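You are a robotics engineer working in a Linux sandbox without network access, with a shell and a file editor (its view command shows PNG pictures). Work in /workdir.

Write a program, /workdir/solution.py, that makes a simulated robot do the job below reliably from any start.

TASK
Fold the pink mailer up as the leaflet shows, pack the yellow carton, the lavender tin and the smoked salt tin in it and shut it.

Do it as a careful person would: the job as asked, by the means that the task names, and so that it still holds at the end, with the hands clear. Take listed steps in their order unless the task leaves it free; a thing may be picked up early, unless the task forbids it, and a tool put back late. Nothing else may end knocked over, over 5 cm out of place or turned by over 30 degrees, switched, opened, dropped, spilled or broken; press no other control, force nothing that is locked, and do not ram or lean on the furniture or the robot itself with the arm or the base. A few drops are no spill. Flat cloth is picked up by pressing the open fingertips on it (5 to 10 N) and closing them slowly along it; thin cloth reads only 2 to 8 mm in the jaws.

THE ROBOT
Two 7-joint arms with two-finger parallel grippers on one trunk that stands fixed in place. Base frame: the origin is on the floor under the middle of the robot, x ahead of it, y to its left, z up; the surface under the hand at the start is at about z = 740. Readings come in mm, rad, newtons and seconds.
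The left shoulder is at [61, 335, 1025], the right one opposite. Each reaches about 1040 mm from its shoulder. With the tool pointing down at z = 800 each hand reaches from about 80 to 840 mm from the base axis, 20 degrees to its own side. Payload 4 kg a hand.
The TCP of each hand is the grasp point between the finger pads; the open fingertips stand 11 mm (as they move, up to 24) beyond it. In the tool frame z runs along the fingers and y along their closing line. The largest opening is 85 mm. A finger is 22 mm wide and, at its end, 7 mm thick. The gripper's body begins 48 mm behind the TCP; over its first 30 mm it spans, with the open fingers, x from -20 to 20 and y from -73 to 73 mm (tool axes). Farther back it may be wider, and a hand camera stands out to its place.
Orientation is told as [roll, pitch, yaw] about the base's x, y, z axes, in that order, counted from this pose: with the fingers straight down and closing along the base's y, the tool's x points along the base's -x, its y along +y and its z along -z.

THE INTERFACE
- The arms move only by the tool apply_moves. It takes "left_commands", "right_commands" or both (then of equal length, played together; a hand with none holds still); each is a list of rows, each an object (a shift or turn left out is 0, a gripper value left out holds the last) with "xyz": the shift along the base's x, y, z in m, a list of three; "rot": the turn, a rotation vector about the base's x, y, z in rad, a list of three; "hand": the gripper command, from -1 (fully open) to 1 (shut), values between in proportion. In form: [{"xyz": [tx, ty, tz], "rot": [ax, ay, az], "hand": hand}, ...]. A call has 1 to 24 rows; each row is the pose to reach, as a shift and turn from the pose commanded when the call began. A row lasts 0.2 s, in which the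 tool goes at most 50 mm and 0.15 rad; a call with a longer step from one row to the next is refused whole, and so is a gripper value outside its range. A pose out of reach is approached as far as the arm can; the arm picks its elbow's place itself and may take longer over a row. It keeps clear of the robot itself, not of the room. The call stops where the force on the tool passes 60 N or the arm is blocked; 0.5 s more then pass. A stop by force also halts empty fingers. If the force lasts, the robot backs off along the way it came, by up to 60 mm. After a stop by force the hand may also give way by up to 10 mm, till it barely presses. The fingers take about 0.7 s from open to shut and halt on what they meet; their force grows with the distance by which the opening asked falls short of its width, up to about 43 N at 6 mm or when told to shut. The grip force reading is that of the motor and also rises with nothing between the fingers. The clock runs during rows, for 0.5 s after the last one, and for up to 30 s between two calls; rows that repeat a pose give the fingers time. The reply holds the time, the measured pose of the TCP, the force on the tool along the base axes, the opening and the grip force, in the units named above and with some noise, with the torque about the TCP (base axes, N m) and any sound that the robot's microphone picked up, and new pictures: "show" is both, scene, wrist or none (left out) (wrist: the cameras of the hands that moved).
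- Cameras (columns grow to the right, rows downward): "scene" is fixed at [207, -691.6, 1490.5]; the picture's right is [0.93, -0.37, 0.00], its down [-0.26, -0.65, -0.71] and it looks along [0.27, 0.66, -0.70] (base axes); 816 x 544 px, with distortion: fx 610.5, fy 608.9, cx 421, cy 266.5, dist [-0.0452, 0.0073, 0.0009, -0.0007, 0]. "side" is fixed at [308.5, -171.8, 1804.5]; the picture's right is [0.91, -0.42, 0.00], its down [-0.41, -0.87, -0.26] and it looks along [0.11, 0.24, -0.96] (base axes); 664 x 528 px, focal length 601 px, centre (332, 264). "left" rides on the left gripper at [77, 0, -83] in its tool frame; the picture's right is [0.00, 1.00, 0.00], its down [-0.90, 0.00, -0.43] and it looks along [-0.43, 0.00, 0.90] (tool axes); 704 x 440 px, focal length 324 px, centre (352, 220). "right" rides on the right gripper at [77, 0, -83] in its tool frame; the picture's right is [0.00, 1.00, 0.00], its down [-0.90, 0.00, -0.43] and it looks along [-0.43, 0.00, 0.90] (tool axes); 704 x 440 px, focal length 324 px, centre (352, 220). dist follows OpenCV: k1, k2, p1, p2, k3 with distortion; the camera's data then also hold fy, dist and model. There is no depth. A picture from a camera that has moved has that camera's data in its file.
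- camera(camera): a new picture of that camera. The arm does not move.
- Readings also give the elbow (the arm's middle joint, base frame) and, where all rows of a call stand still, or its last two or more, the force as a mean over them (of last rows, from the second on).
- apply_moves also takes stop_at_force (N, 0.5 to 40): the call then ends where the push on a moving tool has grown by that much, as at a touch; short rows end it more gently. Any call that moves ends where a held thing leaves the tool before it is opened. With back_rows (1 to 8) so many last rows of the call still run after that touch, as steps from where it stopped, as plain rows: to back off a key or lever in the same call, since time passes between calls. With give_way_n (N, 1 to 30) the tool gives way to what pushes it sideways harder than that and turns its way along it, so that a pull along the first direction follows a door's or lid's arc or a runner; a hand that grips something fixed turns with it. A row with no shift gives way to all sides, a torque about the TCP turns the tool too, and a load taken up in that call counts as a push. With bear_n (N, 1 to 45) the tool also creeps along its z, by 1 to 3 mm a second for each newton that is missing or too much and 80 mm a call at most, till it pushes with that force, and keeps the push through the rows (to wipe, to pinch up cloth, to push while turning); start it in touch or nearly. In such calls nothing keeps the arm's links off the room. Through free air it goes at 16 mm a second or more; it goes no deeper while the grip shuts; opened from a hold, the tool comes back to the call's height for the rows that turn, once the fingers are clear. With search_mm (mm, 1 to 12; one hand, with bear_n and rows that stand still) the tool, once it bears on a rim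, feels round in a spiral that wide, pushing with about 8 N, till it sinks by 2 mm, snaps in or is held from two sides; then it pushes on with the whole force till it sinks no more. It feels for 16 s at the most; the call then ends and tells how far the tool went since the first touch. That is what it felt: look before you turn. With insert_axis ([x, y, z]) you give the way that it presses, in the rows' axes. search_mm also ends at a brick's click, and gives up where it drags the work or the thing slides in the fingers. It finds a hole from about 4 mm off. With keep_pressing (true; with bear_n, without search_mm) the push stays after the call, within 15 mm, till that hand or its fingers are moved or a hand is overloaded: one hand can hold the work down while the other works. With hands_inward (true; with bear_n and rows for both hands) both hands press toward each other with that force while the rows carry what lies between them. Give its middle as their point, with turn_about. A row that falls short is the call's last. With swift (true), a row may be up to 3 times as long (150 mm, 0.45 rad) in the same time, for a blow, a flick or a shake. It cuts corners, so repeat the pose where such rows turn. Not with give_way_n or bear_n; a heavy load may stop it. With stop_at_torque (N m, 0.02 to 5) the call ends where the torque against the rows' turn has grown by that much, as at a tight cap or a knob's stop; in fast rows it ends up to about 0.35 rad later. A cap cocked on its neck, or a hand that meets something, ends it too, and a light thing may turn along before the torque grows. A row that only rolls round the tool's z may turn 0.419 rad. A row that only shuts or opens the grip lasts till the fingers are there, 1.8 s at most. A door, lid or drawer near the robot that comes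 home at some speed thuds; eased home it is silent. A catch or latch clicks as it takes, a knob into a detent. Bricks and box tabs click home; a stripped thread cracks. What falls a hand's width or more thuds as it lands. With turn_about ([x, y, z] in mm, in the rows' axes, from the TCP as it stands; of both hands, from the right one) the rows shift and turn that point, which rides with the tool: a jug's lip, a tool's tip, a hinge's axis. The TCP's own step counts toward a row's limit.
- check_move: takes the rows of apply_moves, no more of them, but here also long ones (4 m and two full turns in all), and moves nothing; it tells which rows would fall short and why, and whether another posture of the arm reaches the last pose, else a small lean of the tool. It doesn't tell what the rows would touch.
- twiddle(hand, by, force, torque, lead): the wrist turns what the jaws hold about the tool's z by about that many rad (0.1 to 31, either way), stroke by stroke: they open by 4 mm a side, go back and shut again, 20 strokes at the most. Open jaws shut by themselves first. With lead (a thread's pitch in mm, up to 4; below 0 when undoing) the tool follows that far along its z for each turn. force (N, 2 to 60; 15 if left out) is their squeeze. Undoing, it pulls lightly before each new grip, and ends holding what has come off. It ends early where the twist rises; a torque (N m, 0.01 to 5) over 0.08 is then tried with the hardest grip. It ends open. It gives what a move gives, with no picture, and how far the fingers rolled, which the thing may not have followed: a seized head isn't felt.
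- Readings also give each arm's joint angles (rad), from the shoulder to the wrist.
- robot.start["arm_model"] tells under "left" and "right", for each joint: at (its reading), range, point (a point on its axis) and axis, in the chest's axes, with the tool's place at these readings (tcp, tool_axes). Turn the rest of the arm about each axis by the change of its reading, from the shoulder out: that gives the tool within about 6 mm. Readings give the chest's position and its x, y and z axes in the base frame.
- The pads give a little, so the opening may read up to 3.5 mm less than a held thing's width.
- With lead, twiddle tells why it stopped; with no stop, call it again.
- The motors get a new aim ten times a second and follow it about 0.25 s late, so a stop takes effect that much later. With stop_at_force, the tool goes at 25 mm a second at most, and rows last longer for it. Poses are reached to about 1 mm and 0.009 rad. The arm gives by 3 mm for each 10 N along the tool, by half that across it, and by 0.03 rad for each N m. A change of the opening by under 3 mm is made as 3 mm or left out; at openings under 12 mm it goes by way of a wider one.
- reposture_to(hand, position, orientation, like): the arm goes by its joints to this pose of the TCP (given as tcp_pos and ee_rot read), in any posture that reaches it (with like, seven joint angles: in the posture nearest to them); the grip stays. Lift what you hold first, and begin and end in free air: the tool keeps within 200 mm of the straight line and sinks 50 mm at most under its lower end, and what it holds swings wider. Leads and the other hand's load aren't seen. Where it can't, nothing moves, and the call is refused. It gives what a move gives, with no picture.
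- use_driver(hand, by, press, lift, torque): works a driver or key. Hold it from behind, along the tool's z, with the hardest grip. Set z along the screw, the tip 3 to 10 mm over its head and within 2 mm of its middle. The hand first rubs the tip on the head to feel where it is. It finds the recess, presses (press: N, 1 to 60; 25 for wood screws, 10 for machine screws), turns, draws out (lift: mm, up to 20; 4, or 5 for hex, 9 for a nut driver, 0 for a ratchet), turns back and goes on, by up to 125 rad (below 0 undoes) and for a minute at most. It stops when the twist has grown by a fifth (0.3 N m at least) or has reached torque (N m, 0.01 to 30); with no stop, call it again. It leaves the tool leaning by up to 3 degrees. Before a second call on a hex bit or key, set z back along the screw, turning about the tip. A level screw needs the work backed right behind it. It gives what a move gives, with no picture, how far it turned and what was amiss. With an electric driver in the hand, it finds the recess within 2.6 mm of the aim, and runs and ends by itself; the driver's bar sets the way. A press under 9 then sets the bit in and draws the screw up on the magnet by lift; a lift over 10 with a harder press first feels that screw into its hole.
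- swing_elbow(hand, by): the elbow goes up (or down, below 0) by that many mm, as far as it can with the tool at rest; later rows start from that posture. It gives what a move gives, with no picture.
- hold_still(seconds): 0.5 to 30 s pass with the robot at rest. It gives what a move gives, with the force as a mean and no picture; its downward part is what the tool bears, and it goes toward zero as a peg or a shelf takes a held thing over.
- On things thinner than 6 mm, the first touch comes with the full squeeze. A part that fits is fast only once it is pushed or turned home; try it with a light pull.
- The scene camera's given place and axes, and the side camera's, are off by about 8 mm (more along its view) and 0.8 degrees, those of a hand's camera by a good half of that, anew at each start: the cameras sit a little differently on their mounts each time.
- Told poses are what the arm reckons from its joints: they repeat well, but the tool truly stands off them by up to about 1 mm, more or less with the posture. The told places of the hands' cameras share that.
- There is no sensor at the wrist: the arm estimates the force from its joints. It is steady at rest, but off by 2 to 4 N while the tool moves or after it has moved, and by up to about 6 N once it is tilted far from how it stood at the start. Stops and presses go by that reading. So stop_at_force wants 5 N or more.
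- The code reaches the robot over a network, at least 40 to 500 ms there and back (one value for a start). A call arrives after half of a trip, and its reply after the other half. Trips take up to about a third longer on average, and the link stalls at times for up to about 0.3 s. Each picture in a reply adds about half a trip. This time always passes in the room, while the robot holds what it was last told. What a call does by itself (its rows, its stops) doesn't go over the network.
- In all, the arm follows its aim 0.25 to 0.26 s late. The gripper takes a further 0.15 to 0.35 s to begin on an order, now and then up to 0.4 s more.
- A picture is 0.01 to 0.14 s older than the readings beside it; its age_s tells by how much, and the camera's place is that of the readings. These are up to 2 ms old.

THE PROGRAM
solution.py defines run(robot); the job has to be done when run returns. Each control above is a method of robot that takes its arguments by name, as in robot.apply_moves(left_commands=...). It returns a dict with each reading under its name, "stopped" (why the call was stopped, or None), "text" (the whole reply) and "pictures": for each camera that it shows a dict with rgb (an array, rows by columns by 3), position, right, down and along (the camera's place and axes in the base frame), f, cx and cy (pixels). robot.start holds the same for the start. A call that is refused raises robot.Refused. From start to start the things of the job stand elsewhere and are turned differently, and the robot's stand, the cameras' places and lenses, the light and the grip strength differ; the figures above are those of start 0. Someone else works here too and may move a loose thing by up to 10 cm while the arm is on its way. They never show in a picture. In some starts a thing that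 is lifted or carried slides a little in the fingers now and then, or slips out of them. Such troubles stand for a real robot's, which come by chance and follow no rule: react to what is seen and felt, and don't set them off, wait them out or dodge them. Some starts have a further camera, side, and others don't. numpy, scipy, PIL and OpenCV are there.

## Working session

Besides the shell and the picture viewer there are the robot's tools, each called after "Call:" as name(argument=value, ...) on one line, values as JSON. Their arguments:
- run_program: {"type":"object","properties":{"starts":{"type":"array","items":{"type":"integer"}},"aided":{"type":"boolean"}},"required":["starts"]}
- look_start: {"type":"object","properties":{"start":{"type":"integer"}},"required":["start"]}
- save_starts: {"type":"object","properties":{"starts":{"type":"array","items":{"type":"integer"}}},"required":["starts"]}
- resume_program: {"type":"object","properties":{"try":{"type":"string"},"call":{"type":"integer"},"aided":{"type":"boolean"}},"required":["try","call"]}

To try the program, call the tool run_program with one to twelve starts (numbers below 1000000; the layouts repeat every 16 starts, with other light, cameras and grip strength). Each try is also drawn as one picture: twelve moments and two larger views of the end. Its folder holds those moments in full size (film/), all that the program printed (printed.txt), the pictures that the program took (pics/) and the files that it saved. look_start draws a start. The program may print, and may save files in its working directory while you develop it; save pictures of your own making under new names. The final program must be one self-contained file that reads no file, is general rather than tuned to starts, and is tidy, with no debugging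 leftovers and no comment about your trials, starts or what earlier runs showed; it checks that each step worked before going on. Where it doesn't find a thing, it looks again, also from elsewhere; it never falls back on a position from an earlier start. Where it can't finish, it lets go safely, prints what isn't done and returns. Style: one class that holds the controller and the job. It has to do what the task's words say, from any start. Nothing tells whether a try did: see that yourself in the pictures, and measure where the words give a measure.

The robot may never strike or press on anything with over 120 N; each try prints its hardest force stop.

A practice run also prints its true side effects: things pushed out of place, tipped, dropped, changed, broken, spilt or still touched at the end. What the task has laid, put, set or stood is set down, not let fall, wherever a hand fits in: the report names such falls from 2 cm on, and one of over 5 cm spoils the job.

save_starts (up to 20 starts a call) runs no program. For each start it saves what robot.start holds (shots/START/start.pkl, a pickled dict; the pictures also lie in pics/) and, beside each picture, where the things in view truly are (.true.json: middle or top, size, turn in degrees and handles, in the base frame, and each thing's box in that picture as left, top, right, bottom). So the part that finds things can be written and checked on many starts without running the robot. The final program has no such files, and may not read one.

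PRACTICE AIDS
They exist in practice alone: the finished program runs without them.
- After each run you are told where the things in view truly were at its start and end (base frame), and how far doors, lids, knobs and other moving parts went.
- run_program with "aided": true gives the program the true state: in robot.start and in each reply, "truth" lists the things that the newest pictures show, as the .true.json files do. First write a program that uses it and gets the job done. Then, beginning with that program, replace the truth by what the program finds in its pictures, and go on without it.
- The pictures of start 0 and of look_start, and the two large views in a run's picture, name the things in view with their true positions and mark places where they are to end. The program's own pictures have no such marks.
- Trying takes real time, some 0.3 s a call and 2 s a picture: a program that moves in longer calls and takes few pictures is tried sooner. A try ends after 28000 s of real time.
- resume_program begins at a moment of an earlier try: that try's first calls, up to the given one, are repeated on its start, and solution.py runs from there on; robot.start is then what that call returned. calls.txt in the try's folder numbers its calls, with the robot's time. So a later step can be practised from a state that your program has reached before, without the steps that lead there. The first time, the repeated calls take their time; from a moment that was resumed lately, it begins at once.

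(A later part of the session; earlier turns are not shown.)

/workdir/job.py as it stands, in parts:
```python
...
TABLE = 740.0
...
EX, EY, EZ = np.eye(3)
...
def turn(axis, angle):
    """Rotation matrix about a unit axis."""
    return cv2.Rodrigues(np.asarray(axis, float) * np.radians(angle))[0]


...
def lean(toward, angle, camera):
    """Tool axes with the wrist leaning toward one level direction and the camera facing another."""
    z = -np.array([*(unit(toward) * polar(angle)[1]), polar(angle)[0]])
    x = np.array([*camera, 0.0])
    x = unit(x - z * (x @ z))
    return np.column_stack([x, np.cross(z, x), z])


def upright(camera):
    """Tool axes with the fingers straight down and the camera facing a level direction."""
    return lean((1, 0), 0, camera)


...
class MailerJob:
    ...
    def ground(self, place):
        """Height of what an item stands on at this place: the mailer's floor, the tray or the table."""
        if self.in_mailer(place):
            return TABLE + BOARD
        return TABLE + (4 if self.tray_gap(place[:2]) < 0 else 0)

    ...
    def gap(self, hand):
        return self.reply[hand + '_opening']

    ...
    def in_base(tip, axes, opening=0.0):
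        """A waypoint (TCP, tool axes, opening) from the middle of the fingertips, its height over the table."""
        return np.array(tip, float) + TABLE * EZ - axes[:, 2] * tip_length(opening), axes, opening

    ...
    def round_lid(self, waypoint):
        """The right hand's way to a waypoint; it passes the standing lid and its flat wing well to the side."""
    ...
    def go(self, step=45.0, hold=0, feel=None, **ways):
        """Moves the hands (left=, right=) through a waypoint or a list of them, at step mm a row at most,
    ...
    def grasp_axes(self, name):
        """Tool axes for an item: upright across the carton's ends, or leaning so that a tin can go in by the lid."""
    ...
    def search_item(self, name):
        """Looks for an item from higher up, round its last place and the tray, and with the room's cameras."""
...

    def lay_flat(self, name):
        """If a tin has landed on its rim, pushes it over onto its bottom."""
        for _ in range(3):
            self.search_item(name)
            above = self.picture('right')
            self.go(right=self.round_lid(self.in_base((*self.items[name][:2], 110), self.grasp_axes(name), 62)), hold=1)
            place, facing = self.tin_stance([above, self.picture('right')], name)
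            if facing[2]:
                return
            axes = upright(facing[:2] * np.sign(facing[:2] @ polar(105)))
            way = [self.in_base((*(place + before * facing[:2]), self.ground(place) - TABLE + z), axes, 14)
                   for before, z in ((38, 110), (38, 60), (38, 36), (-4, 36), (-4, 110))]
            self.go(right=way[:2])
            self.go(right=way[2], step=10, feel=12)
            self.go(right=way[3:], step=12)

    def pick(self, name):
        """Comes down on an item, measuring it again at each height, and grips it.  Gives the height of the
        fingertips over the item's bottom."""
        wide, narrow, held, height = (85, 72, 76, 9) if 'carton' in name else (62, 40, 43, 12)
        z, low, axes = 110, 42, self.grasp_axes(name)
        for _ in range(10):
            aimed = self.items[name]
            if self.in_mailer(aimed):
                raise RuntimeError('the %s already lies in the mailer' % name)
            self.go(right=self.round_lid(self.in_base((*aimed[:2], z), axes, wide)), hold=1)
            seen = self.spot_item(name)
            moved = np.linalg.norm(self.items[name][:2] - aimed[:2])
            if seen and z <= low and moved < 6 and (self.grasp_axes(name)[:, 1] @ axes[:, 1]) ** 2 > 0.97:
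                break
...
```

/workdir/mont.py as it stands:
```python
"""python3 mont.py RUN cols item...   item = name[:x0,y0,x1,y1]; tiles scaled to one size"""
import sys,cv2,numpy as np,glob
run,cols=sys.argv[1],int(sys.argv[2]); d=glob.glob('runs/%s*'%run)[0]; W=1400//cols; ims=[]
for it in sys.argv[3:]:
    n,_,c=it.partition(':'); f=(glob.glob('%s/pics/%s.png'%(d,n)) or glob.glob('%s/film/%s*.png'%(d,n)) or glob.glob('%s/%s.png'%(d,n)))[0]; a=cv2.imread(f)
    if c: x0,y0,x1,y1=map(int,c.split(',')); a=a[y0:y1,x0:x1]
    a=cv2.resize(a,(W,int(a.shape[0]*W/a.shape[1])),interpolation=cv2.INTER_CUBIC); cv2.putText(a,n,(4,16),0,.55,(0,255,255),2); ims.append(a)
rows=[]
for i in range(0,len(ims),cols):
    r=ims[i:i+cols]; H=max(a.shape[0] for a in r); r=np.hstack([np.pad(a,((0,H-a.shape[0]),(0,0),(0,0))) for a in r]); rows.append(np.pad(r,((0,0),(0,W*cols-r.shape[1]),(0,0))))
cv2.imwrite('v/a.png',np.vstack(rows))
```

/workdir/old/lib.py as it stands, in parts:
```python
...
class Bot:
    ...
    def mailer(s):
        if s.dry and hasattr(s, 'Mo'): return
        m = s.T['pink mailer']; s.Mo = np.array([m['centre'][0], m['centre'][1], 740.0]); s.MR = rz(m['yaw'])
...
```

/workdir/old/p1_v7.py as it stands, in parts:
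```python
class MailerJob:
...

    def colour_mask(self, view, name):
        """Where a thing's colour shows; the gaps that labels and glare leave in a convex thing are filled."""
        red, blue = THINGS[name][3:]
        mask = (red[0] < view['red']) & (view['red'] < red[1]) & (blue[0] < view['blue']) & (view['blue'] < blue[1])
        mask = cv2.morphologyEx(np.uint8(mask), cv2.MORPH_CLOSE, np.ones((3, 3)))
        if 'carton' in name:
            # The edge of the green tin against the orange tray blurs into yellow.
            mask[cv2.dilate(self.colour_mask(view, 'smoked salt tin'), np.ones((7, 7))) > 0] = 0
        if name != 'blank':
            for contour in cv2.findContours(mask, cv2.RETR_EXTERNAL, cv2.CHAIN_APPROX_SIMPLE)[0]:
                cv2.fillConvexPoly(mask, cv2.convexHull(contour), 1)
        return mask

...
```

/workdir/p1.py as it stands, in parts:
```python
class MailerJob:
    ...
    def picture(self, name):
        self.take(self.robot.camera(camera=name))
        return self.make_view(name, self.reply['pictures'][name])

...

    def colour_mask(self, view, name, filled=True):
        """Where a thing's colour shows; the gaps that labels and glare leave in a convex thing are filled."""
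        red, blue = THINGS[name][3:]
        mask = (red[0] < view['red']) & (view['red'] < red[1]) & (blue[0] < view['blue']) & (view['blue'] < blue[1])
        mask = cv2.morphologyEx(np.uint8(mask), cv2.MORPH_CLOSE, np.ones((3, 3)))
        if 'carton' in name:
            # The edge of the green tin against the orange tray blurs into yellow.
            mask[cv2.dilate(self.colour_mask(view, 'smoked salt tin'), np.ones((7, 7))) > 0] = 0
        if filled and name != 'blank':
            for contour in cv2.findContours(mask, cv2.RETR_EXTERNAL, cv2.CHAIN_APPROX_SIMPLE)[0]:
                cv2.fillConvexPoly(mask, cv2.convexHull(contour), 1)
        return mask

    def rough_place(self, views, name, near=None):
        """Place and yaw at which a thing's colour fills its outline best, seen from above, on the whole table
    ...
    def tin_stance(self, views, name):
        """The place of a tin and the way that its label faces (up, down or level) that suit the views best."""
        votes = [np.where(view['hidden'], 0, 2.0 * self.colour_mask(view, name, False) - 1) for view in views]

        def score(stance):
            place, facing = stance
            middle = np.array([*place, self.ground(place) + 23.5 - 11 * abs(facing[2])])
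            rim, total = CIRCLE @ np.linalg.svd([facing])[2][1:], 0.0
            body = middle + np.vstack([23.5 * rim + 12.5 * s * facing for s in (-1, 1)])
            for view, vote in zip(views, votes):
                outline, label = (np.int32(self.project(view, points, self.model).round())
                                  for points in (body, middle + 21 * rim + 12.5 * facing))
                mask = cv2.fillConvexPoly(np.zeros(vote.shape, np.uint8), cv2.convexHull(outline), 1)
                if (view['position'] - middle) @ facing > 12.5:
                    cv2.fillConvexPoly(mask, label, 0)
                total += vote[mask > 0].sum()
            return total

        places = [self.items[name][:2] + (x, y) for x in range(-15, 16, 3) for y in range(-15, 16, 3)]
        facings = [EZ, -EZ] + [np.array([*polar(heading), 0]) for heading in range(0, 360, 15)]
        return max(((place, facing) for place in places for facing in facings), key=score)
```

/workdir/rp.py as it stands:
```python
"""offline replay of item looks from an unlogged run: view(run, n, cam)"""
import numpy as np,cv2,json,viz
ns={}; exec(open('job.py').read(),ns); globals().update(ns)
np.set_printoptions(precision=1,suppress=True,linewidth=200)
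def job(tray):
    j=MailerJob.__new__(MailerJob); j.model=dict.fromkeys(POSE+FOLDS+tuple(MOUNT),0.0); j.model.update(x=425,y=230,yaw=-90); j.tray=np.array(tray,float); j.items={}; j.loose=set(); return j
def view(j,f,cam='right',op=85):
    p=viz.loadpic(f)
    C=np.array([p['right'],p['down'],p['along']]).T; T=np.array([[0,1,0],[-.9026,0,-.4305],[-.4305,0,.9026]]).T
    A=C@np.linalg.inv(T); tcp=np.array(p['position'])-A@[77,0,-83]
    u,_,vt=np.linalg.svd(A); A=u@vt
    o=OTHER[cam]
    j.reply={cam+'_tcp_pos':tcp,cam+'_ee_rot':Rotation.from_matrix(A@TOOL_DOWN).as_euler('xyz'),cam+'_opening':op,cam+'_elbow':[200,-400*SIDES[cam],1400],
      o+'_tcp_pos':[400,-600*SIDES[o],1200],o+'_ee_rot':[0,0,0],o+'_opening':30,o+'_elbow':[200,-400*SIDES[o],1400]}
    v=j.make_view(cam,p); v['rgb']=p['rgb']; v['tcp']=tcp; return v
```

Call:
run_program(starts=[183,180,186,191], aided=true)

```text
start 183: the program ran to its end; ended at 794 s after 526 calls; force stops 0; side effects: none; picture: runs/086_start183/film.png
truly, at the start (base frame, mm): pink mailer middle [497.0, 164.0, 741.0], turned -91.0 degrees; yellow carton middle [622.0, -260.0, 755.0], turned -68.0 degrees; pink mailer inside top [501.0, 163.0, 743.0], turned -91.0 degrees; lavender tin middle [771.0, -200.0, 756.0], turned -68.0 degrees; smoked salt tin middle [697.0, -230.0, 756.0], turned -68.0 degrees; pink mailer left outer wall middle [500.0, 282.0, 741.0], turned to -0.0 degrees (shut 90.0, open 0.0); pink mailer left wall top middle [500.0, 316.0, 741.0], turned to 0.0 degrees (shut 90.0, open 0.0); pink mailer left front ear middle [416.0, 274.0, 741.0], turned to -0.0 degrees (shut 90.0, open 0.0); pink mailer left back ear middle [583.0, 270.0, 741.0], turned to 0.0 degrees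 (shut 90.0, open 0.0); pink mailer front wall middle [413.0, 165.0, 741.0], turned to 0.0 degrees (shut 90.0, open 0.0); pink mailer back wall middle [582.0, 162.0, 741.0], turned to -0.0 degrees (shut 90.0, open 0.0); pink mailer left inner wall middle [501.0, 350.0, 741.0], turned to 0.0 degrees (shut 90.0, open 0.0); pink mailer left lid wing middle [667.0, 259.0, 741.0], turned to 0.0 degrees (shut 90.0, open 0.0); pink mailer right outer wall middle [495.0, 45.0, 741.0], turned to -0.0 degrees (shut 90.0, open 0.0); pink mailer lid middle [665.0, 160.0, 741.0], turned to -0.0 degrees (shut 90.0, open 0.0); pink mailer right front ear middle [412.0, 57.0, 741.0], turned to -0.0 degrees (shut 90.0, open 0.0)
truly, at the end (base frame, mm): pink mailer middle [455.0, 231.0, 741.0], turned -90.0 degrees; yellow carton middle [429.0, 233.0, 754.0], turned 89.0 degrees; pink mailer inside top [459.0, 231.0, 743.0], turned -90.0 degrees; lavender tin middle [602.0, -64.0, 763.0], turned 39.0 degrees; smoked salt tin middle [697.0, -230.0, 756.0], turned -68.0 degrees; pink mailer right lid wing middle [510.0, 132.0, 855.0], turned to 0.1 degrees (shut 90.0, open 0.0); pink mailer left lid wing middle [509.0, 330.0, 855.0], turned to 0.7 degrees (shut 90.0, open 0.0); pink mailer tuck flap middle [509.0, 231.0, 934.0], turned to 1.0 degrees (shut 90.0, open 0.0); pink mailer right wall top middle [455.0, 146.0, 802.0], turned to 92.0 degrees (shut 90.0, open 0.0); pink mailer left wall top middle [455.0, 316.0, 802.0], turned to 93.1 degrees (shut 90.0, open 0.0); pink mailer lid middle [510.0, 231.0, 855.0], turned to 0.6 degrees (shut 90.0, open 0.0); pink mailer right outer wall middle [455.0, 143.0, 772.0], turned to 89.5 degrees (shut 90.0, open 0.0); pink mailer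 left outer wall middle [455.0, 320.0, 772.0], turned to 89.6 degrees (shut 90.0, open 0.0); pink mailer left inner wall middle [455.0, 313.0, 772.0], turned to 86.2 degrees (shut 90.0, open 0.0); pink mailer left front ear middle [425.0, 316.0, 771.0], turned to 89.5 degrees (shut 90.0, open 0.0); pink mailer left back ear middle [485.0, 316.0, 771.0], turned to 89.5 degrees (shut 90.0, open 0.0)
truly, parts that move: pink mailer left outer wall turns from 90 (shut) to 0 (open) degrees: -0 at the start, -0 to 90.4 on the way, 89.6 at the end; pink mailer left wall top turns from 90 (shut) to 0 (open) degrees: 0 at the start, -0.6 to 99.3 on the way, 93.1 at the end; pink mailer left front ear turns from 90 (shut) to 0 (open) degrees: -0 at the start, -68.2 to 158.3 on the way, 89.5 at the end; pink mailer left back ear turns from 90 (shut) to 0 (open) degrees: 0 at the start, -78.8 to 158.8 on the way, 89.5 at the end; pink mailer front wall turns from 90 (shut) to 0 (open) degrees: 0 at the start, 0 to 159.7 on the way, 89.9 at the end; pink mailer back wall turns from 90 (shut) to 0 (open) degrees: -0 at the start, -0 to 163.7 on the way, 89.2 at the end; pink mailer left inner wall turns from 90 (shut) to 0 (open) degrees: 0 at the start, 0 to 109.3 on the way, 86.2 at the end; pink mailer left lid wing turns from 90 (shut) to 0 (open) degrees: 0 at the start, 0 to 0.8 on the way, 0.7 at the end
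STOOD label -18 at X,Y [260.8  38.5] lavender [492. -27. 763.] tilt 86
packing the lavender tin: dropped
  stance [493.1 -28.4] -30.0 true [492. -27. 763.] 86
  stance [471.1 -15.4] -45.0 true [470. -15. 763.] 86
  stance [453.1   6.6] 135.0 true [453.   4. 763.] 86
packing the lavender tin: the lavender tin cannot be made out
  stance [465.1  -8.4] 135.0 true [467.  -9. 763.] 86
  stance [478.1 -21.4] 135.0 true [480. -22. 763.] 86
  stance [493.1 -36.4] 135.0 true [495. -37. 763.] 86
packing the lavender tin: the lavender tin cannot be made out
  stance [506.1 -49.4] 135.0 true [508. -51. 763.] 86
  stance [514.1 -57.4] 135.0 true [516. -60. 763.] 86
  stance [526.1 -73.4] 135.0 true [529. -74. 763.] 86
packing the lavender tin: the lavender tin cannot be made out
204-523 785s lavender tin x4 sup 0.93
Not done: packing it, shutting it (packing the lavender tin did not work).

start 180: the program ran to its end; ended at 879 s after 558 calls; force stops 0; side effects: none; picture: runs/086_start180/film.png
truly, at the start (base frame, mm): pink mailer middle [403.0, 201.0, 741.0], turned -20.0 degrees; yellow carton middle [501.0, -37.0, 755.0], turned -104.0 degrees; pink mailer inside top [404.0, 205.0, 743.0], turned -20.0 degrees; lavender tin middle [657.0, -74.0, 756.0], turned -104.0 degrees; smoked salt tin middle [579.0, -55.0, 756.0], turned -104.0 degrees; orange prep tray middle [577.0, -55.0, 745.0], turned -104.0 degrees; pink mailer right back ear middle [533.0, 242.0, 741.0], turned to 0.0 degrees (shut 90.0, open 0.0); pink mailer back wall middle [432.0, 281.0, 741.0], turned to -0.0 degrees (shut 90.0, open 0.0); pink mailer right outer wall middle [514.0, 160.0, 741.0], turned to -0.0 degrees (shut 90.0, open 0.0); pink mailer right lid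 wing middle [554.0, 324.0, 741.0], turned to 0.0 degrees (shut 90.0, open 0.0); pink mailer right wall top middle [546.0, 148.0, 741.0], turned to 0.0 degrees (shut 90.0, open 0.0); pink mailer right front ear middle [476.0, 86.0, 741.0], turned to -0.0 degrees (shut 90.0, open 0.0); pink mailer lid middle [461.0, 359.0, 741.0], turned to -0.0 degrees (shut 90.0, open 0.0); pink mailer right inner wall middle [577.0, 137.0, 741.0], turned to 0.0 degrees (shut 90.0, open 0.0); napkin middle [576.0, -334.0, 757.0], its own corners [[554.0, -335.0, 740.0], [508.0, -407.0, 741.0], [603.0, -336.0, 741.0], [611.0, -210.0, 743.0]], 23% lying open; pink mailer front wall middle [374.0, 123.0, 741.0], turned to 0.0 degrees (shut 90.0, open 0.0)
truly, at the end (base frame, mm): pink mailer middle [423.0, 235.0, 741.0], turned -90.0 degrees; yellow carton middle [401.0, 236.0, 754.0], turned -90.0 degrees; pink mailer inside top [427.0, 235.0, 743.0], turned -90.0 degrees; lavender tin middle [259.0, -77.0, 763.0], turned -41.0 degrees; smoked salt tin middle [579.0, -55.0, 756.0], turned -104.0 degrees; pink mailer left lid wing middle [478.0, 334.0, 855.0], turned to 0.7 degrees (shut 90.0, open 0.0); pink mailer right lid wing middle [478.0, 135.0, 855.0], turned to -0.0 degrees (shut 90.0, open 0.0); pink mailer tuck flap middle [477.0, 235.0, 934.0], turned to 1.0 degrees (shut 90.0, open 0.0); pink mailer left wall top middle [423.0, 320.0, 802.0], turned to 93.7 degrees (shut 90.0, open 0.0); pink mailer right wall top middle [423.0, 149.0, 802.0], turned to 91.8 degrees (shut 90.0, open 0.0); pink mailer lid middle [478.0, 235.0, 855.0], turned to 0.5 degrees (shut 90.0, open 0.0); pink mailer left outer wall middle [423.0, 323.0, 772.0], turned to 89.6 degrees (shut 90.0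, open 0.0); pink mailer right outer wall middle [423.0, 146.0, 772.0], turned to 89.5 degrees (shut 90.0, open 0.0); pink mailer left inner wall middle [423.0, 316.0, 772.0], turned to 85.7 degrees (shut 90.0, open 0.0); pink mailer left front ear middle [393.0, 320.0, 771.0], turned to 89.5 degrees (shut 90.0, open 0.0); pink mailer right inner wall middle [423.0, 153.0, 772.0], turned to 87.5 degrees (shut 90.0, open 0.0)
truly, parts that move: pink mailer right back ear turns from 90 (shut) to 0 (open) degrees: 0 at the start, -78.8 to 172 on the way, 89.5 at the end; pink mailer back wall turns from 90 (shut) to 0 (open) degrees: -0 at the start, -0.1 to 163.6 on the way, 89.4 at the end; pink mailer right outer wall turns from 90 (shut) to 0 (open) degrees: -0 at the start, -0 to 90.5 on the way, 89.5 at the end; pink mailer right lid wing turns from 90 (shut) to 0 (open) degrees: 0 at the start, 0 to 0.6 on the way, -0 at the end; pink mailer right wall top turns from 90 (shut) to 0 (open) degrees: 0 at the start, -0.6 to 99 on the way, 91.8 at the end; pink mailer right front ear turns from 90 (shut) to 0 (open) degrees: -0 at the start, -68.6 to 159 on the way, 89.5 at the end; pink mailer lid turns from 90 (shut) to 0 (open) degrees: -0 at the start, -1.3 to 8.3 on the way, 0.5 at the end; pink mailer right inner wall turns from 90 (shut) to 0 (open) degrees: 0 at the start, 0 to 109 on the way, 87.5 at the end
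STOOD label 24 at X,Y [196.  -10.7] lavender [419.  18. 763.] tilt 86
packing the lavender tin: dropped
  stance [420.2  17.9] 30.0 true [419.  18. 763.] 86
  stance [397.2   4.9] 30.0 true [398.   5. 763.] 86
  stance [376.2  -7.1] 30.0 true [375.  -7. 763.] 86
packing the lavender tin: the lavender tin cannot be made out
  stance [353.2 -19.1] 30.0 true [353. -20. 763.] 86
  stance [329.2 -31.1] 30.0 true [331. -33. 763.] 86
  stance [308.2 -47.1] 30.0 true [308. -47. 763.] 86
packing the lavender tin: the lavender tin cannot be made out
  stance [285.2 -59.1] 30.0 true [285. -60. 763.] 86
  stance [264.2 -71.1] 45.0 true [263. -72. 763.] 86
  stance [244.2 -91.1] -135.0 true [245. -91. 763.] 86
packing the lavender tin: the lavender tin cannot be made out
203-555 869s lavender tin x4 sup 0.93
Not done: packing it, shutting it (packing the lavender tin did not work).

start 186: the program ran to its end; ended at 878 s after 635 calls; force stops 0; side effects: gift salt on the floor; picture: runs/086_start186/film.png
truly, at the start (base frame, mm): pink mailer middle [455.0, 150.0, 741.0], turned -110.0 degrees; yellow carton middle [416.0, -212.0, 755.0], turned -107.0 degrees; pink mailer inside top [459.0, 149.0, 743.0], turned -110.0 degrees; lavender tin middle [569.0, -259.0, 756.0], turned -107.0 degrees; smoked salt tin middle [493.0, -235.0, 756.0], turned -107.0 degrees; pink mailer left outer wall middle [496.0, 262.0, 741.0], turned to -0.0 degrees (shut 90.0, open 0.0); pink mailer left back ear middle [570.0, 223.0, 741.0], turned to 0.0 degrees (shut 90.0, open 0.0); pink mailer left wall top middle [508.0, 294.0, 741.0], turned to 0.0 degrees (shut 90.0, open 0.0); pink mailer back wall middle [534.0, 121.0, 741.0], turned to -0.0 degrees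 (shut 90.0, open 0.0); pink mailer left front ear middle [415.0, 281.0, 741.0], turned to -0.0 degrees (shut 90.0, open 0.0); pink mailer left inner wall middle [519.0, 325.0, 741.0], turned to 0.0 degrees (shut 90.0, open 0.0); pink mailer front wall middle [376.0, 179.0, 741.0], turned to 0.0 degrees (shut 90.0, open 0.0); orange prep tray middle [491.0, -235.0, 745.0], turned -107.0 degrees; pink mailer left lid wing middle [647.0, 185.0, 741.0], turned to 0.0 degrees (shut 90.0, open 0.0); pink mailer lid middle [612.0, 92.0, 741.0], turned to -0.0 degrees (shut 90.0, open 0.0); pink mailer right back ear middle [495.0, 19.0, 741.0], turned to 0.0 degrees (shut 90.0, open 0.0)
truly, at the end (base frame, mm): pink mailer middle [403.0, 249.0, 741.0], turned -98.0 degrees; yellow carton middle [375.0, 250.0, 754.0], turned -96.0 degrees; pink mailer inside top [407.0, 248.0, 743.0], turned -98.0 degrees; lavender tin middle [423.0, 290.0, 755.0], turned 18.0 degrees; smoked salt tin middle [278.0, 230.0, 12.0], turned -51.0 degrees; pink mailer right lid wing middle [440.0, 143.0, 855.0], turned to 1.5 degrees (shut 90.0, open 0.0); pink mailer tuck flap middle [453.0, 241.0, 934.0], turned to 1.0 degrees (shut 90.0, open 0.0); pink mailer left lid wing middle [469.0, 339.0, 855.0], turned to 0.6 degrees (shut 90.0, open 0.0); pink mailer right wall top middle [390.0, 164.0, 802.0], turned to 91.7 degrees (shut 90.0, open 0.0); pink mailer left wall top middle [415.0, 333.0, 802.0], turned to 92.9 degrees (shut 90.0, open 0.0); pink mailer lid middle [455.0, 241.0, 855.0], turned to 1.5 degrees (shut 90.0, open 0.0); pink mailer right outer wall middle [390.0, 161.0, 772.0], turned to 89.5 degrees (shut 90.0, open 0.0); pink mailer left front ear middle [385.0, 337.0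, 771.0], turned to 89.5 degrees (shut 90.0, open 0.0); pink mailer left outer wall middle [416.0, 336.0, 772.0], turned to 89.6 degrees (shut 90.0, open 0.0); pink mailer right inner wall middle [391.0, 168.0, 772.0], turned to 87.6 degrees (shut 90.0, open 0.0); pink mailer left inner wall middle [415.0, 329.0, 772.0], turned to 86.4 degrees (shut 90.0, open 0.0)
truly, parts that move: pink mailer left outer wall turns from 90 (shut) to 0 (open) degrees: -0 at the start, -0 to 90.4 on the way, 89.6 at the end; pink mailer left back ear turns from 90 (shut) to 0 (open) degrees: 0 at the start, -78.8 to 155.9 on the way, 89.5 at the end; pink mailer left wall top turns from 90 (shut) to 0 (open) degrees: 0 at the start, -0.6 to 98.3 on the way, 92.9 at the end; pink mailer back wall turns from 90 (shut) to 0 (open) degrees: -0 at the start, -0.1 to 163.7 on the way, 90 at the end; pink mailer left front ear turns from 90 (shut) to 0 (open) degrees: -0 at the start, -62.1 to 158.4 on the way, 89.5 at the end; pink mailer left inner wall turns from 90 (shut) to 0 (open) degrees: 0 at the start, 0 to 109.3 on the way, 86.4 at the end; pink mailer front wall turns from 90 (shut) to 0 (open) degrees: 0 at the start, 0 to 157.9 on the way, 90.2 at the end; pink mailer left lid wing turns from 90 (shut) to 0 (open) degrees: 0 at the start, 0 to 0.7 on the way, 0.6 at the end
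STOOD label 122 at X,Y [249.1 -24.8] lavender [405. -18. 763.] tilt 86
packing the lavender tin: dropped
  stance [403.9 -16.9] 120.0 true [405. -18. 763.] 86
  stance [415.9 -40.9] 120.0 true [417. -39. 763.] 86
  stance [427.9 -64.9] 120.0 true [430. -63. 763.] 86
packing the lavender tin: the lavender tin cannot be made out
  stance [442.9 -85.9] 120.0 true [443. -87. 763.] 86
  stance [ 455.9 -109.9] 120.0 true [ 456. -109.  763.] 86
  stance [ 467.9 -125.9] 120.0 true [ 469. -125.  763.] 86
202-396 581s lavender tin x3 sup 0.95
STOOD label 4 at X,Y [183.7  34.3] smoked [457.  42. 763.] tilt 86
packing the smoked salt tin: dropped
  stance [455.2  42.8] 0.0 true [457.  42. 763.] 86
  stance [430.2  42.8] 0.0 true [429.  42. 763.] 86
  stance [402.2  42.8] 0.0 true [403.  42. 763.] 86
packing the smoked salt tin: the smoked salt tin cannot be made out
  stance [375.2  42.8] 0.0 true [376.  42. 763.] 86
  stance [347.2  42.8] 0.0 true [349.  43. 763.] 86
  stance [319.2  42.8] 0.0 true [321.  42. 763.] 86
packing the smoked salt tin: the smoked salt tin was not found
404-632 869s smoked salt tin x3 sup 0.80
Not done: packing it, shutting it (the smoked salt tin was not found).

start 191: the program ran to its end; ended at 826 s after 521 calls; force stops 0; side effects: none; picture: runs/086_start191/film.png
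truly, at the start (base frame, mm): pink mailer middle [440.0, 183.0, 741.0], turned -78.0 degrees; yellow carton middle [488.0, -304.0, 755.0], turned 7.0 degrees; pink mailer inside top [444.0, 184.0, 743.0], turned -78.0 degrees; lavender tin middle [468.0, -146.0, 756.0], turned 7.0 degrees; smoked salt tin middle [478.0, -225.0, 756.0], turned 7.0 degrees; pink mailer back wall middle [523.0, 201.0, 741.0], turned to -0.0 degrees (shut 90.0, open 0.0); pink mailer left back ear middle [499.0, 307.0, 741.0], turned to 0.0 degrees (shut 90.0, open 0.0); pink mailer left outer wall middle [415.0, 300.0, 741.0], turned to -0.0 degrees (shut 90.0, open 0.0); pink mailer lid middle [604.0, 218.0, 741.0], turned to -0.0 degrees (shut 90.0, open 0.0); pink mailer left lid wing middle [583.0, 315.0, 741.0], turned to 0.0 degrees (shut 90.0, open 0.0); pink mailer left wall top middle [408.0, 333.0, 741.0], turned to 0.0 degrees (shut 90.0, open 0.0); orange prep tray middle [478.0, -227.0, 745.0], turned 7.0 degrees; pink mailer front wall middle [358.0, 166.0, 741.0], turned to 0.0 degrees (shut 90.0, open 0.0); pink mailer right back ear middle [544.0, 94.0, 741.0], turned to 0.0 degrees (shut 90.0, open 0.0); pink mailer left inner wall middle [401.0, 365.0, 741.0], turned to 0.0 degrees (shut 90.0, open 0.0); pink mailer left front ear middle [336.0, 272.0, 741.0], turned to -0.0 degrees (shut 90.0, open 0.0)
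truly, at the end (base frame, mm): pink mailer middle [419.0, 231.0, 741.0], turned -91.0 degrees; yellow carton middle [391.0, 233.0, 754.0], turned 84.0 degrees; pink mailer inside top [423.0, 231.0, 743.0], turned -91.0 degrees; lavender tin middle [458.0, 284.0, 766.0], turned -96.0 degrees; smoked salt tin middle [432.0, 212.0, 755.0], turned 103.0 degrees; pink mailer right lid wing middle [472.0, 131.0, 855.0], turned to 0.1 degrees (shut 90.0, open 0.0); pink mailer left lid wing middle [476.0, 330.0, 855.0], turned to 0.7 degrees (shut 90.0, open 0.0); pink mailer right wall top middle [418.0, 146.0, 802.0], turned to 91.7 degrees (shut 90.0, open 0.0); pink mailer left wall top middle [421.0, 317.0, 802.0], turned to 93.0 degrees (shut 90.0, open 0.0); pink mailer right outer wall middle [418.0, 143.0, 772.0], turned to 89.5 degrees (shut 90.0, open 0.0); pink mailer left outer wall middle [421.0, 320.0, 772.0], turned to 89.6 degrees (shut 90.0, open 0.0); pink mailer right inner wall middle [418.0, 150.0, 772.0], turned to 87.6 degrees (shut 90.0, open 0.0); pink mailer left inner wall middle [421.0, 313.0, 772.0], turned to 86.3 degrees (shut 90.0, open 0.0); pink mailer tuck flap middle [474.0, 230.0, 934.0], turned to 1.0 degrees (shut 90.0, open 0.0); pink mailer lid middle [474.0, 230.0, 855.0], turned to 0.6 degrees (shut 90.0, open 0.0); pink mailer front wall middle [366.0, 232.0, 772.0], turned to 90.2 degrees (shut 90.0, open 0.0)
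truly, parts that move: pink mailer back wall turns from 90 (shut) to 0 (open) degrees: -0 at the start, -0.1 to 163.7 on the way, 89.3 at the end; pink mailer left back ear turns from 90 (shut) to 0 (open) degrees: 0 at the start, -78.8 to 158.2 on the way, 89.5 at the end; pink mailer left outer wall turns from 90 (shut) to 0 (open) degrees: -0 at the start, -0 to 90.4 on the way, 89.6 at the end; pink mailer lid turns from 90 (shut) to 0 (open) degrees: -0 at the start, -1 to 8.4 on the way, 0.6 at the end; pink mailer left lid wing turns from 90 (shut) to 0 (open) degrees: 0 at the start, 0 to 0.8 on the way, 0.7 at the end; pink mailer left wall top turns from 90 (shut) to 0 (open) degrees: 0 at the start, -0.7 to 98.9 on the way, 93 at the end; pink mailer front wall turns from 90 (shut) to 0 (open) degrees: 0 at the start, 0 to 160.1 on the way, 90.2 at the end; pink mailer right back ear turns from 90 (shut) to 0 (open) degrees: 0 at the start, -78.8 to 172 on the way, 89.5 at the end
STOOD label -160 at X,Y [248. -11.] lavender [417. -18. 763.] tilt 86
packing the lavender tin: dropped
  stance [418.1 -17.1] -165.0 true [417. -18. 763.] 86
  stance [443.1  -9.1] -165.0 true [444. -10. 763.] 86
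  stance [470.1  -4.1] -165.0 true [469.  -4. 763.] 86
204-302 517s lavender tin x2 sup 0.93
STOOD label 74 at X,Y [274.5 -13.8] smoked [413. -44. 763.] tilt 86
packing the smoked salt tin: dropped
  stance [412.6 -43.7] 75.0 true [413. -44. 763.] 86
  stance [404.6 -70.7] -105.0 true [406. -70. 763.] 86
  stance [409.6 -50.7] 75.0 true [410. -52. 763.] 86
packing the smoked salt tin: the smoked salt tin cannot be made out
  stance [404.6 -77.7] -105.0 true [404. -77. 763.] 86
  stance [409.6 -54.7] 75.0 true [411. -55. 763.] 86
  stance [404.6 -79.7] 75.0 true [404. -80. 763.] 86
315-521 825s smoked salt tin x3 sup 0.93
stop
```

```bash
cd /workdir; for r in 086_start183 086_start191; do ls runs/$r/pics/*_right.png | xargs -n1 basename | awk -F_ '$1>235 && $1<480 {printf "%s ", $1}'; echo; done; grep -n "SPOT\|=====" runs/086_start183/log.txt | sed -n 12,22p | cut -c1-150
```

```text
237 239 259 265 266 269 274 277 279 285 288 290 296 299 301 306 308 311 315 317 320 324 326 329 333 335 338 342 344 347 355 356 359 364 367 369 375 378 380 386 389 391 396 398 401 405 408 412 415 419 422 426 429 433 436 440 443 447 450 454 457 465 466 469 474 477 479 
238 240 260 267 268 271 276 279 281 287 290 292 298 301 303 308 310 312 314 316 331 335 344 348 352 354 382 388 389 392 397 400 402 408 411 413 419 422 424 429 431 434 438 441 445 448 452 455 459 462 466 469 473 476 
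203:[204 382s] SPOT yellow carton True [428.3 232.7  89.5] ([429.0, 233.0, 754.0], 89.0, 0)
205:[204 382s] ===== packing the lavender tin
207:[206 387s] SPOT lavender tin True [ 770.5 -201.1   20.1] ([771.0, -200.0, 756.0], -68.0, 0)
209:[208 388s] SPOT lavender tin True [ 770.3 -201.1   20.1] ([771.0, -200.0, 756.0], -68.0, 0)
232:[233 439s] SPOT lavender tin False [493.1 -36.4   0. ] ([492.0, -27.0, 763.0], -106.0, 86)
250:[273 491s] SPOT lavender tin False [473.1 -12.4   0. ] ([467.0, -9.0, 763.0], -134.0, 86)
252:[275 493s] SPOT lavender tin False [473.1 -12.4   0. ] ([467.0, -9.0, 763.0], -134.0, 86)
255:[282 502s] SPOT lavender tin False [473.1 -12.4   0. ] ([467.0, -9.0, 763.0], -134.0, 86)
257:[284 503s] SPOT lavender tin False [473.1 -12.4   0. ] ([467.0, -9.0, 763.0], -134.0, 86)
260:[291 511s] SPOT lavender tin False [473.1 -12.4   0. ] ([467.0, -9.0, 763.0], -134.0, 86)
262:[293 513s] SPOT lavender tin False [473.1 -12.4   0. ] ([467.0, -9.0, 763.0], -134.0, 86)
```

```bash
cd /workdir; c=212,40,492,300; python3 mont.py 086_start183 6 277_right:$c 279_right:$c 288_right:$c 290_right:$c 299_right:$c 301_right:$c 367_right:$c 369_right:$c 378_right:$c 380_right:$c 389_right:$c 391_right:$c; cp v/a.png v/b.png; python3 mont.py 086_start191 6 400_right:$c 402_right:$c 411_right:$c 413_right:$c 422_right:$c 424_right:$c; python3 -c "
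import cv2,numpy as np; cv2.imwrite('v/a.png',np.vstack([cv2.imread('v/b.png'),cv2.imread('v/a.png')]))"
```

```text
(no output)
```

View /workdir/v/a.png

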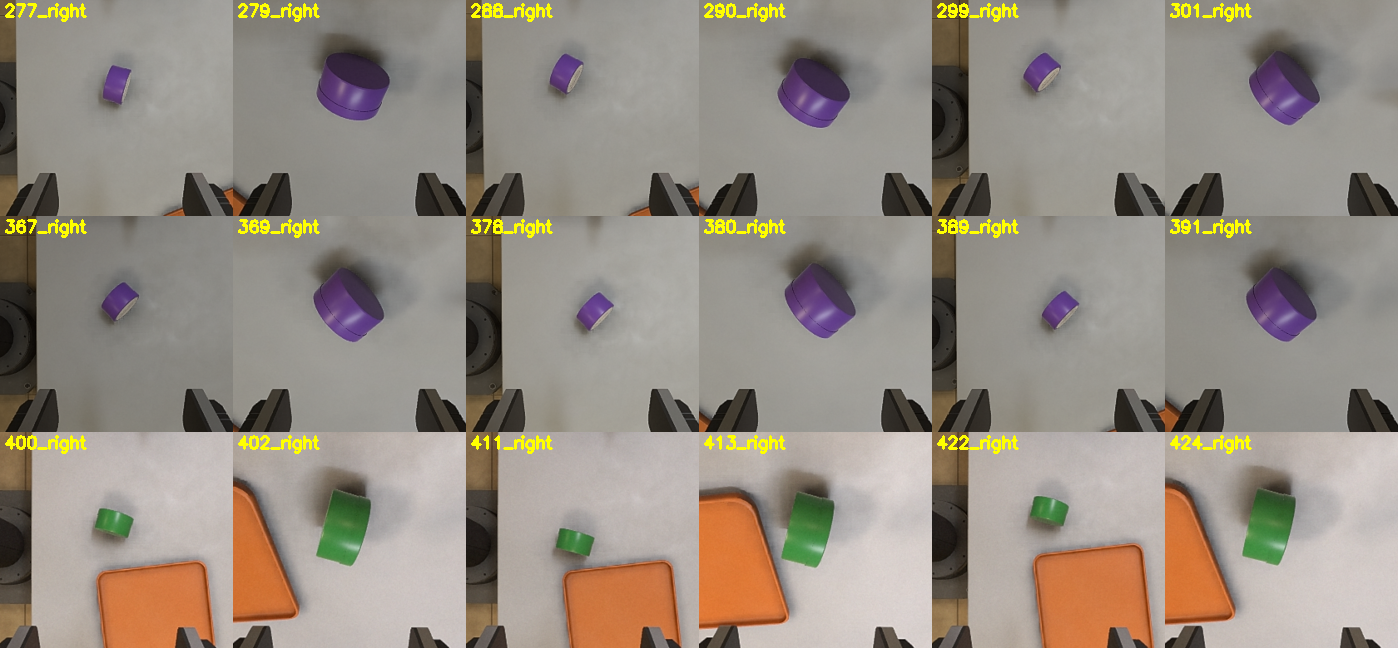

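```bash
cd /workdir; cat > t9.py <<'EOF'
from rp import *
j=job((697,-230,-68)); j.model.update(x=453,y=235,yaw=-91)
for f,pts in (('086_start183/pics/301',[(367,120),(345,150)]),('086_start183/pics/279',[(362,120),(355,155)]),('086_start183/pics/299',[(352,135),(338,122)]),('085_start183/pics/263',[(345,118),(360,165)]),('086_start191/pics/402',[(350,150)])):
    v=view(j,'runs/'+f+'_right',op=62)
    print(f,[(v['rgb'][y,x].tolist(),round(float(v['red'][y,x]),2),round(float(v['blue'][y,x]),2)) for x,y in pts])
EOF
python3 t9.py
```

```text
086_start183/pics/301 [([56, 46, 62], 0.15, 0.29), ([104, 70, 129], 0.33, 0.59)]
086_start183/pics/279 [([51, 36, 58], 0.25, 0.42), ([119, 96, 148], 0.17, 0.43)]
086_start183/pics/299 [([164, 154, 140], 0.05, -0.05), ([99, 61, 136], 0.41, 0.75)]
085_start183/pics/263 [([145, 130, 100], 0.08, -0.19), ([60, 115, 61], -0.58, -0.5)]
086_start191/pics/402 [([85, 128, 68], -0.41, -0.54)]
```

```bash
cd /workdir; python3 - <<'EOF'
def sub(f,a,b):
    s=open(f).read(); assert s.count(a)==1,(f,a,s.count(a)); open(f,'w').write(s.replace(a,b))
sub('p1.py','def colour_mask(self, view, name, filled=True):','def colour_mask(self, view, name):')
sub('p1.py',"        if filled and name != 'blank':\n","        if name != 'blank':\n")
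sub('p1.py',"""        votes = [np.where(view['hidden'], 0, 2.0 * self.colour_mask(view, name, False) - 1) for view in views]
""","""        tints = [view['blue'] if 'lavender' in name else -view['red'] for view in views]
        votes = [np.sign(tint - 0.14) * ~view['hidden'] for view, tint in zip(views, tints)]
""")
s=open('p4.py').read(); a=s.index('    def lay_flat'); b=s.index('    def pick(')
s=s[:a]+'''    def lay_flat(self, name):
        """If a tin has landed on its rim, takes it by its faces and lowers it onto its bottom, away from the mailer."""
        for _ in range(2):
            self.search_item(name)
            views = [self.picture('right')]
            for axes in (self.grasp_axes(name), lean((0, -1), 21, (0, -1))):
                self.go(right=self.round_lid(self.in_base((*self.items[name][:2], 110), axes, 62)), hold=1)
                views.append(self.picture('right'))
            place, facing = self.tin_stance(views, name)
            if facing[2]:
                return
            s = 1 if facing[0] > 0 else -1
            foot = np.array([*place, self.ground(place) - TABLE])
            across, turned = upright(s * np.cross(EZ, facing)[:2]), upright((-s, 0))

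            def tilted(angle, opening, up=37):
                tilt = turn(EX, angle)
                return self.in_base(foot + (0, -12.5, 2) + tilt @ (0, 12.5, up), tilt @ turned, opening)

            self.go(right=[self.in_base(foot + z * EZ, across, 50) for z in (110, 60)])
            self.go(right=self.in_base(foot + 37 * EZ, across, 50), step=10, feel=12)
            self.go(right=self.in_base(foot + 37 * EZ, across, 18), hold=3)
            if self.gap('right') < 21:
                raise RuntimeError('the %s is not in the fingers' % name)
            self.go(right=[self.in_base(foot + 44 * EZ, across, 18), tilted(0, 18, 42)] + [
                tilted(angle, 18) for angle in (15, 30, 40, 50)])
            self.go(right=[tilted(50, 40)] * 3 + [tilted(50, 40, 60), tilted(30, 40, 120)], step=10)

'''+s[b:]
open('p4.py','w').write(s)
EOF
cat p0.py p1.py p2.py p3.py p4.py > job.py; awk 'length>120' job.py
cat > t9.py <<'EOF'
from rp import *
j=job((697,-230,-68)); j.model.update(x=453,y=235,yaw=-91)
for d,n,prs in (('085_start183','smoked salt tin',((259,263),)),('086_start183','lavender tin',((277,279),(299,301),(367,369))),('086_start191','smoked salt tin',((400,402),(411,413)))):
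  for a,b in prs:
    va,vb=(view(j,'runs/%s/pics/%d_right'%(d,k),op=62) for k in (a,b))
    j.items[n]=j.rough_place([va],n,np.array([430,0])); p,f=j.tin_stance([va,vb],n)
    print(j.items[n], p, f, np.degrees(np.arctan2(f[1],f[0])).round())
EOF
python3 t9.py; ./mk.sh dev 'packing the smoked'; cat rim.py >> solution.py
```

```text
[430.  24.   0.] [421.  15.] [-1.  -0.3  0. ] -165.0
[494. -20.   0.] [488. -26.] [ 1.  -0.3  0. ] -15.0
[458.  12.   0.] [449.   6.] [ 0.7 -0.7  0. ] -45.0
[470.  -4.   0.] [461.  -7.] [ 0.5 -0.9  0. ] -60.0
[410. -40.   0.] [413. -49.] [-0.3 -1.   0. ] -105.0
[402. -68.   0.] [405. -74.] [-0.3 -1.   0. ] -105.0
```

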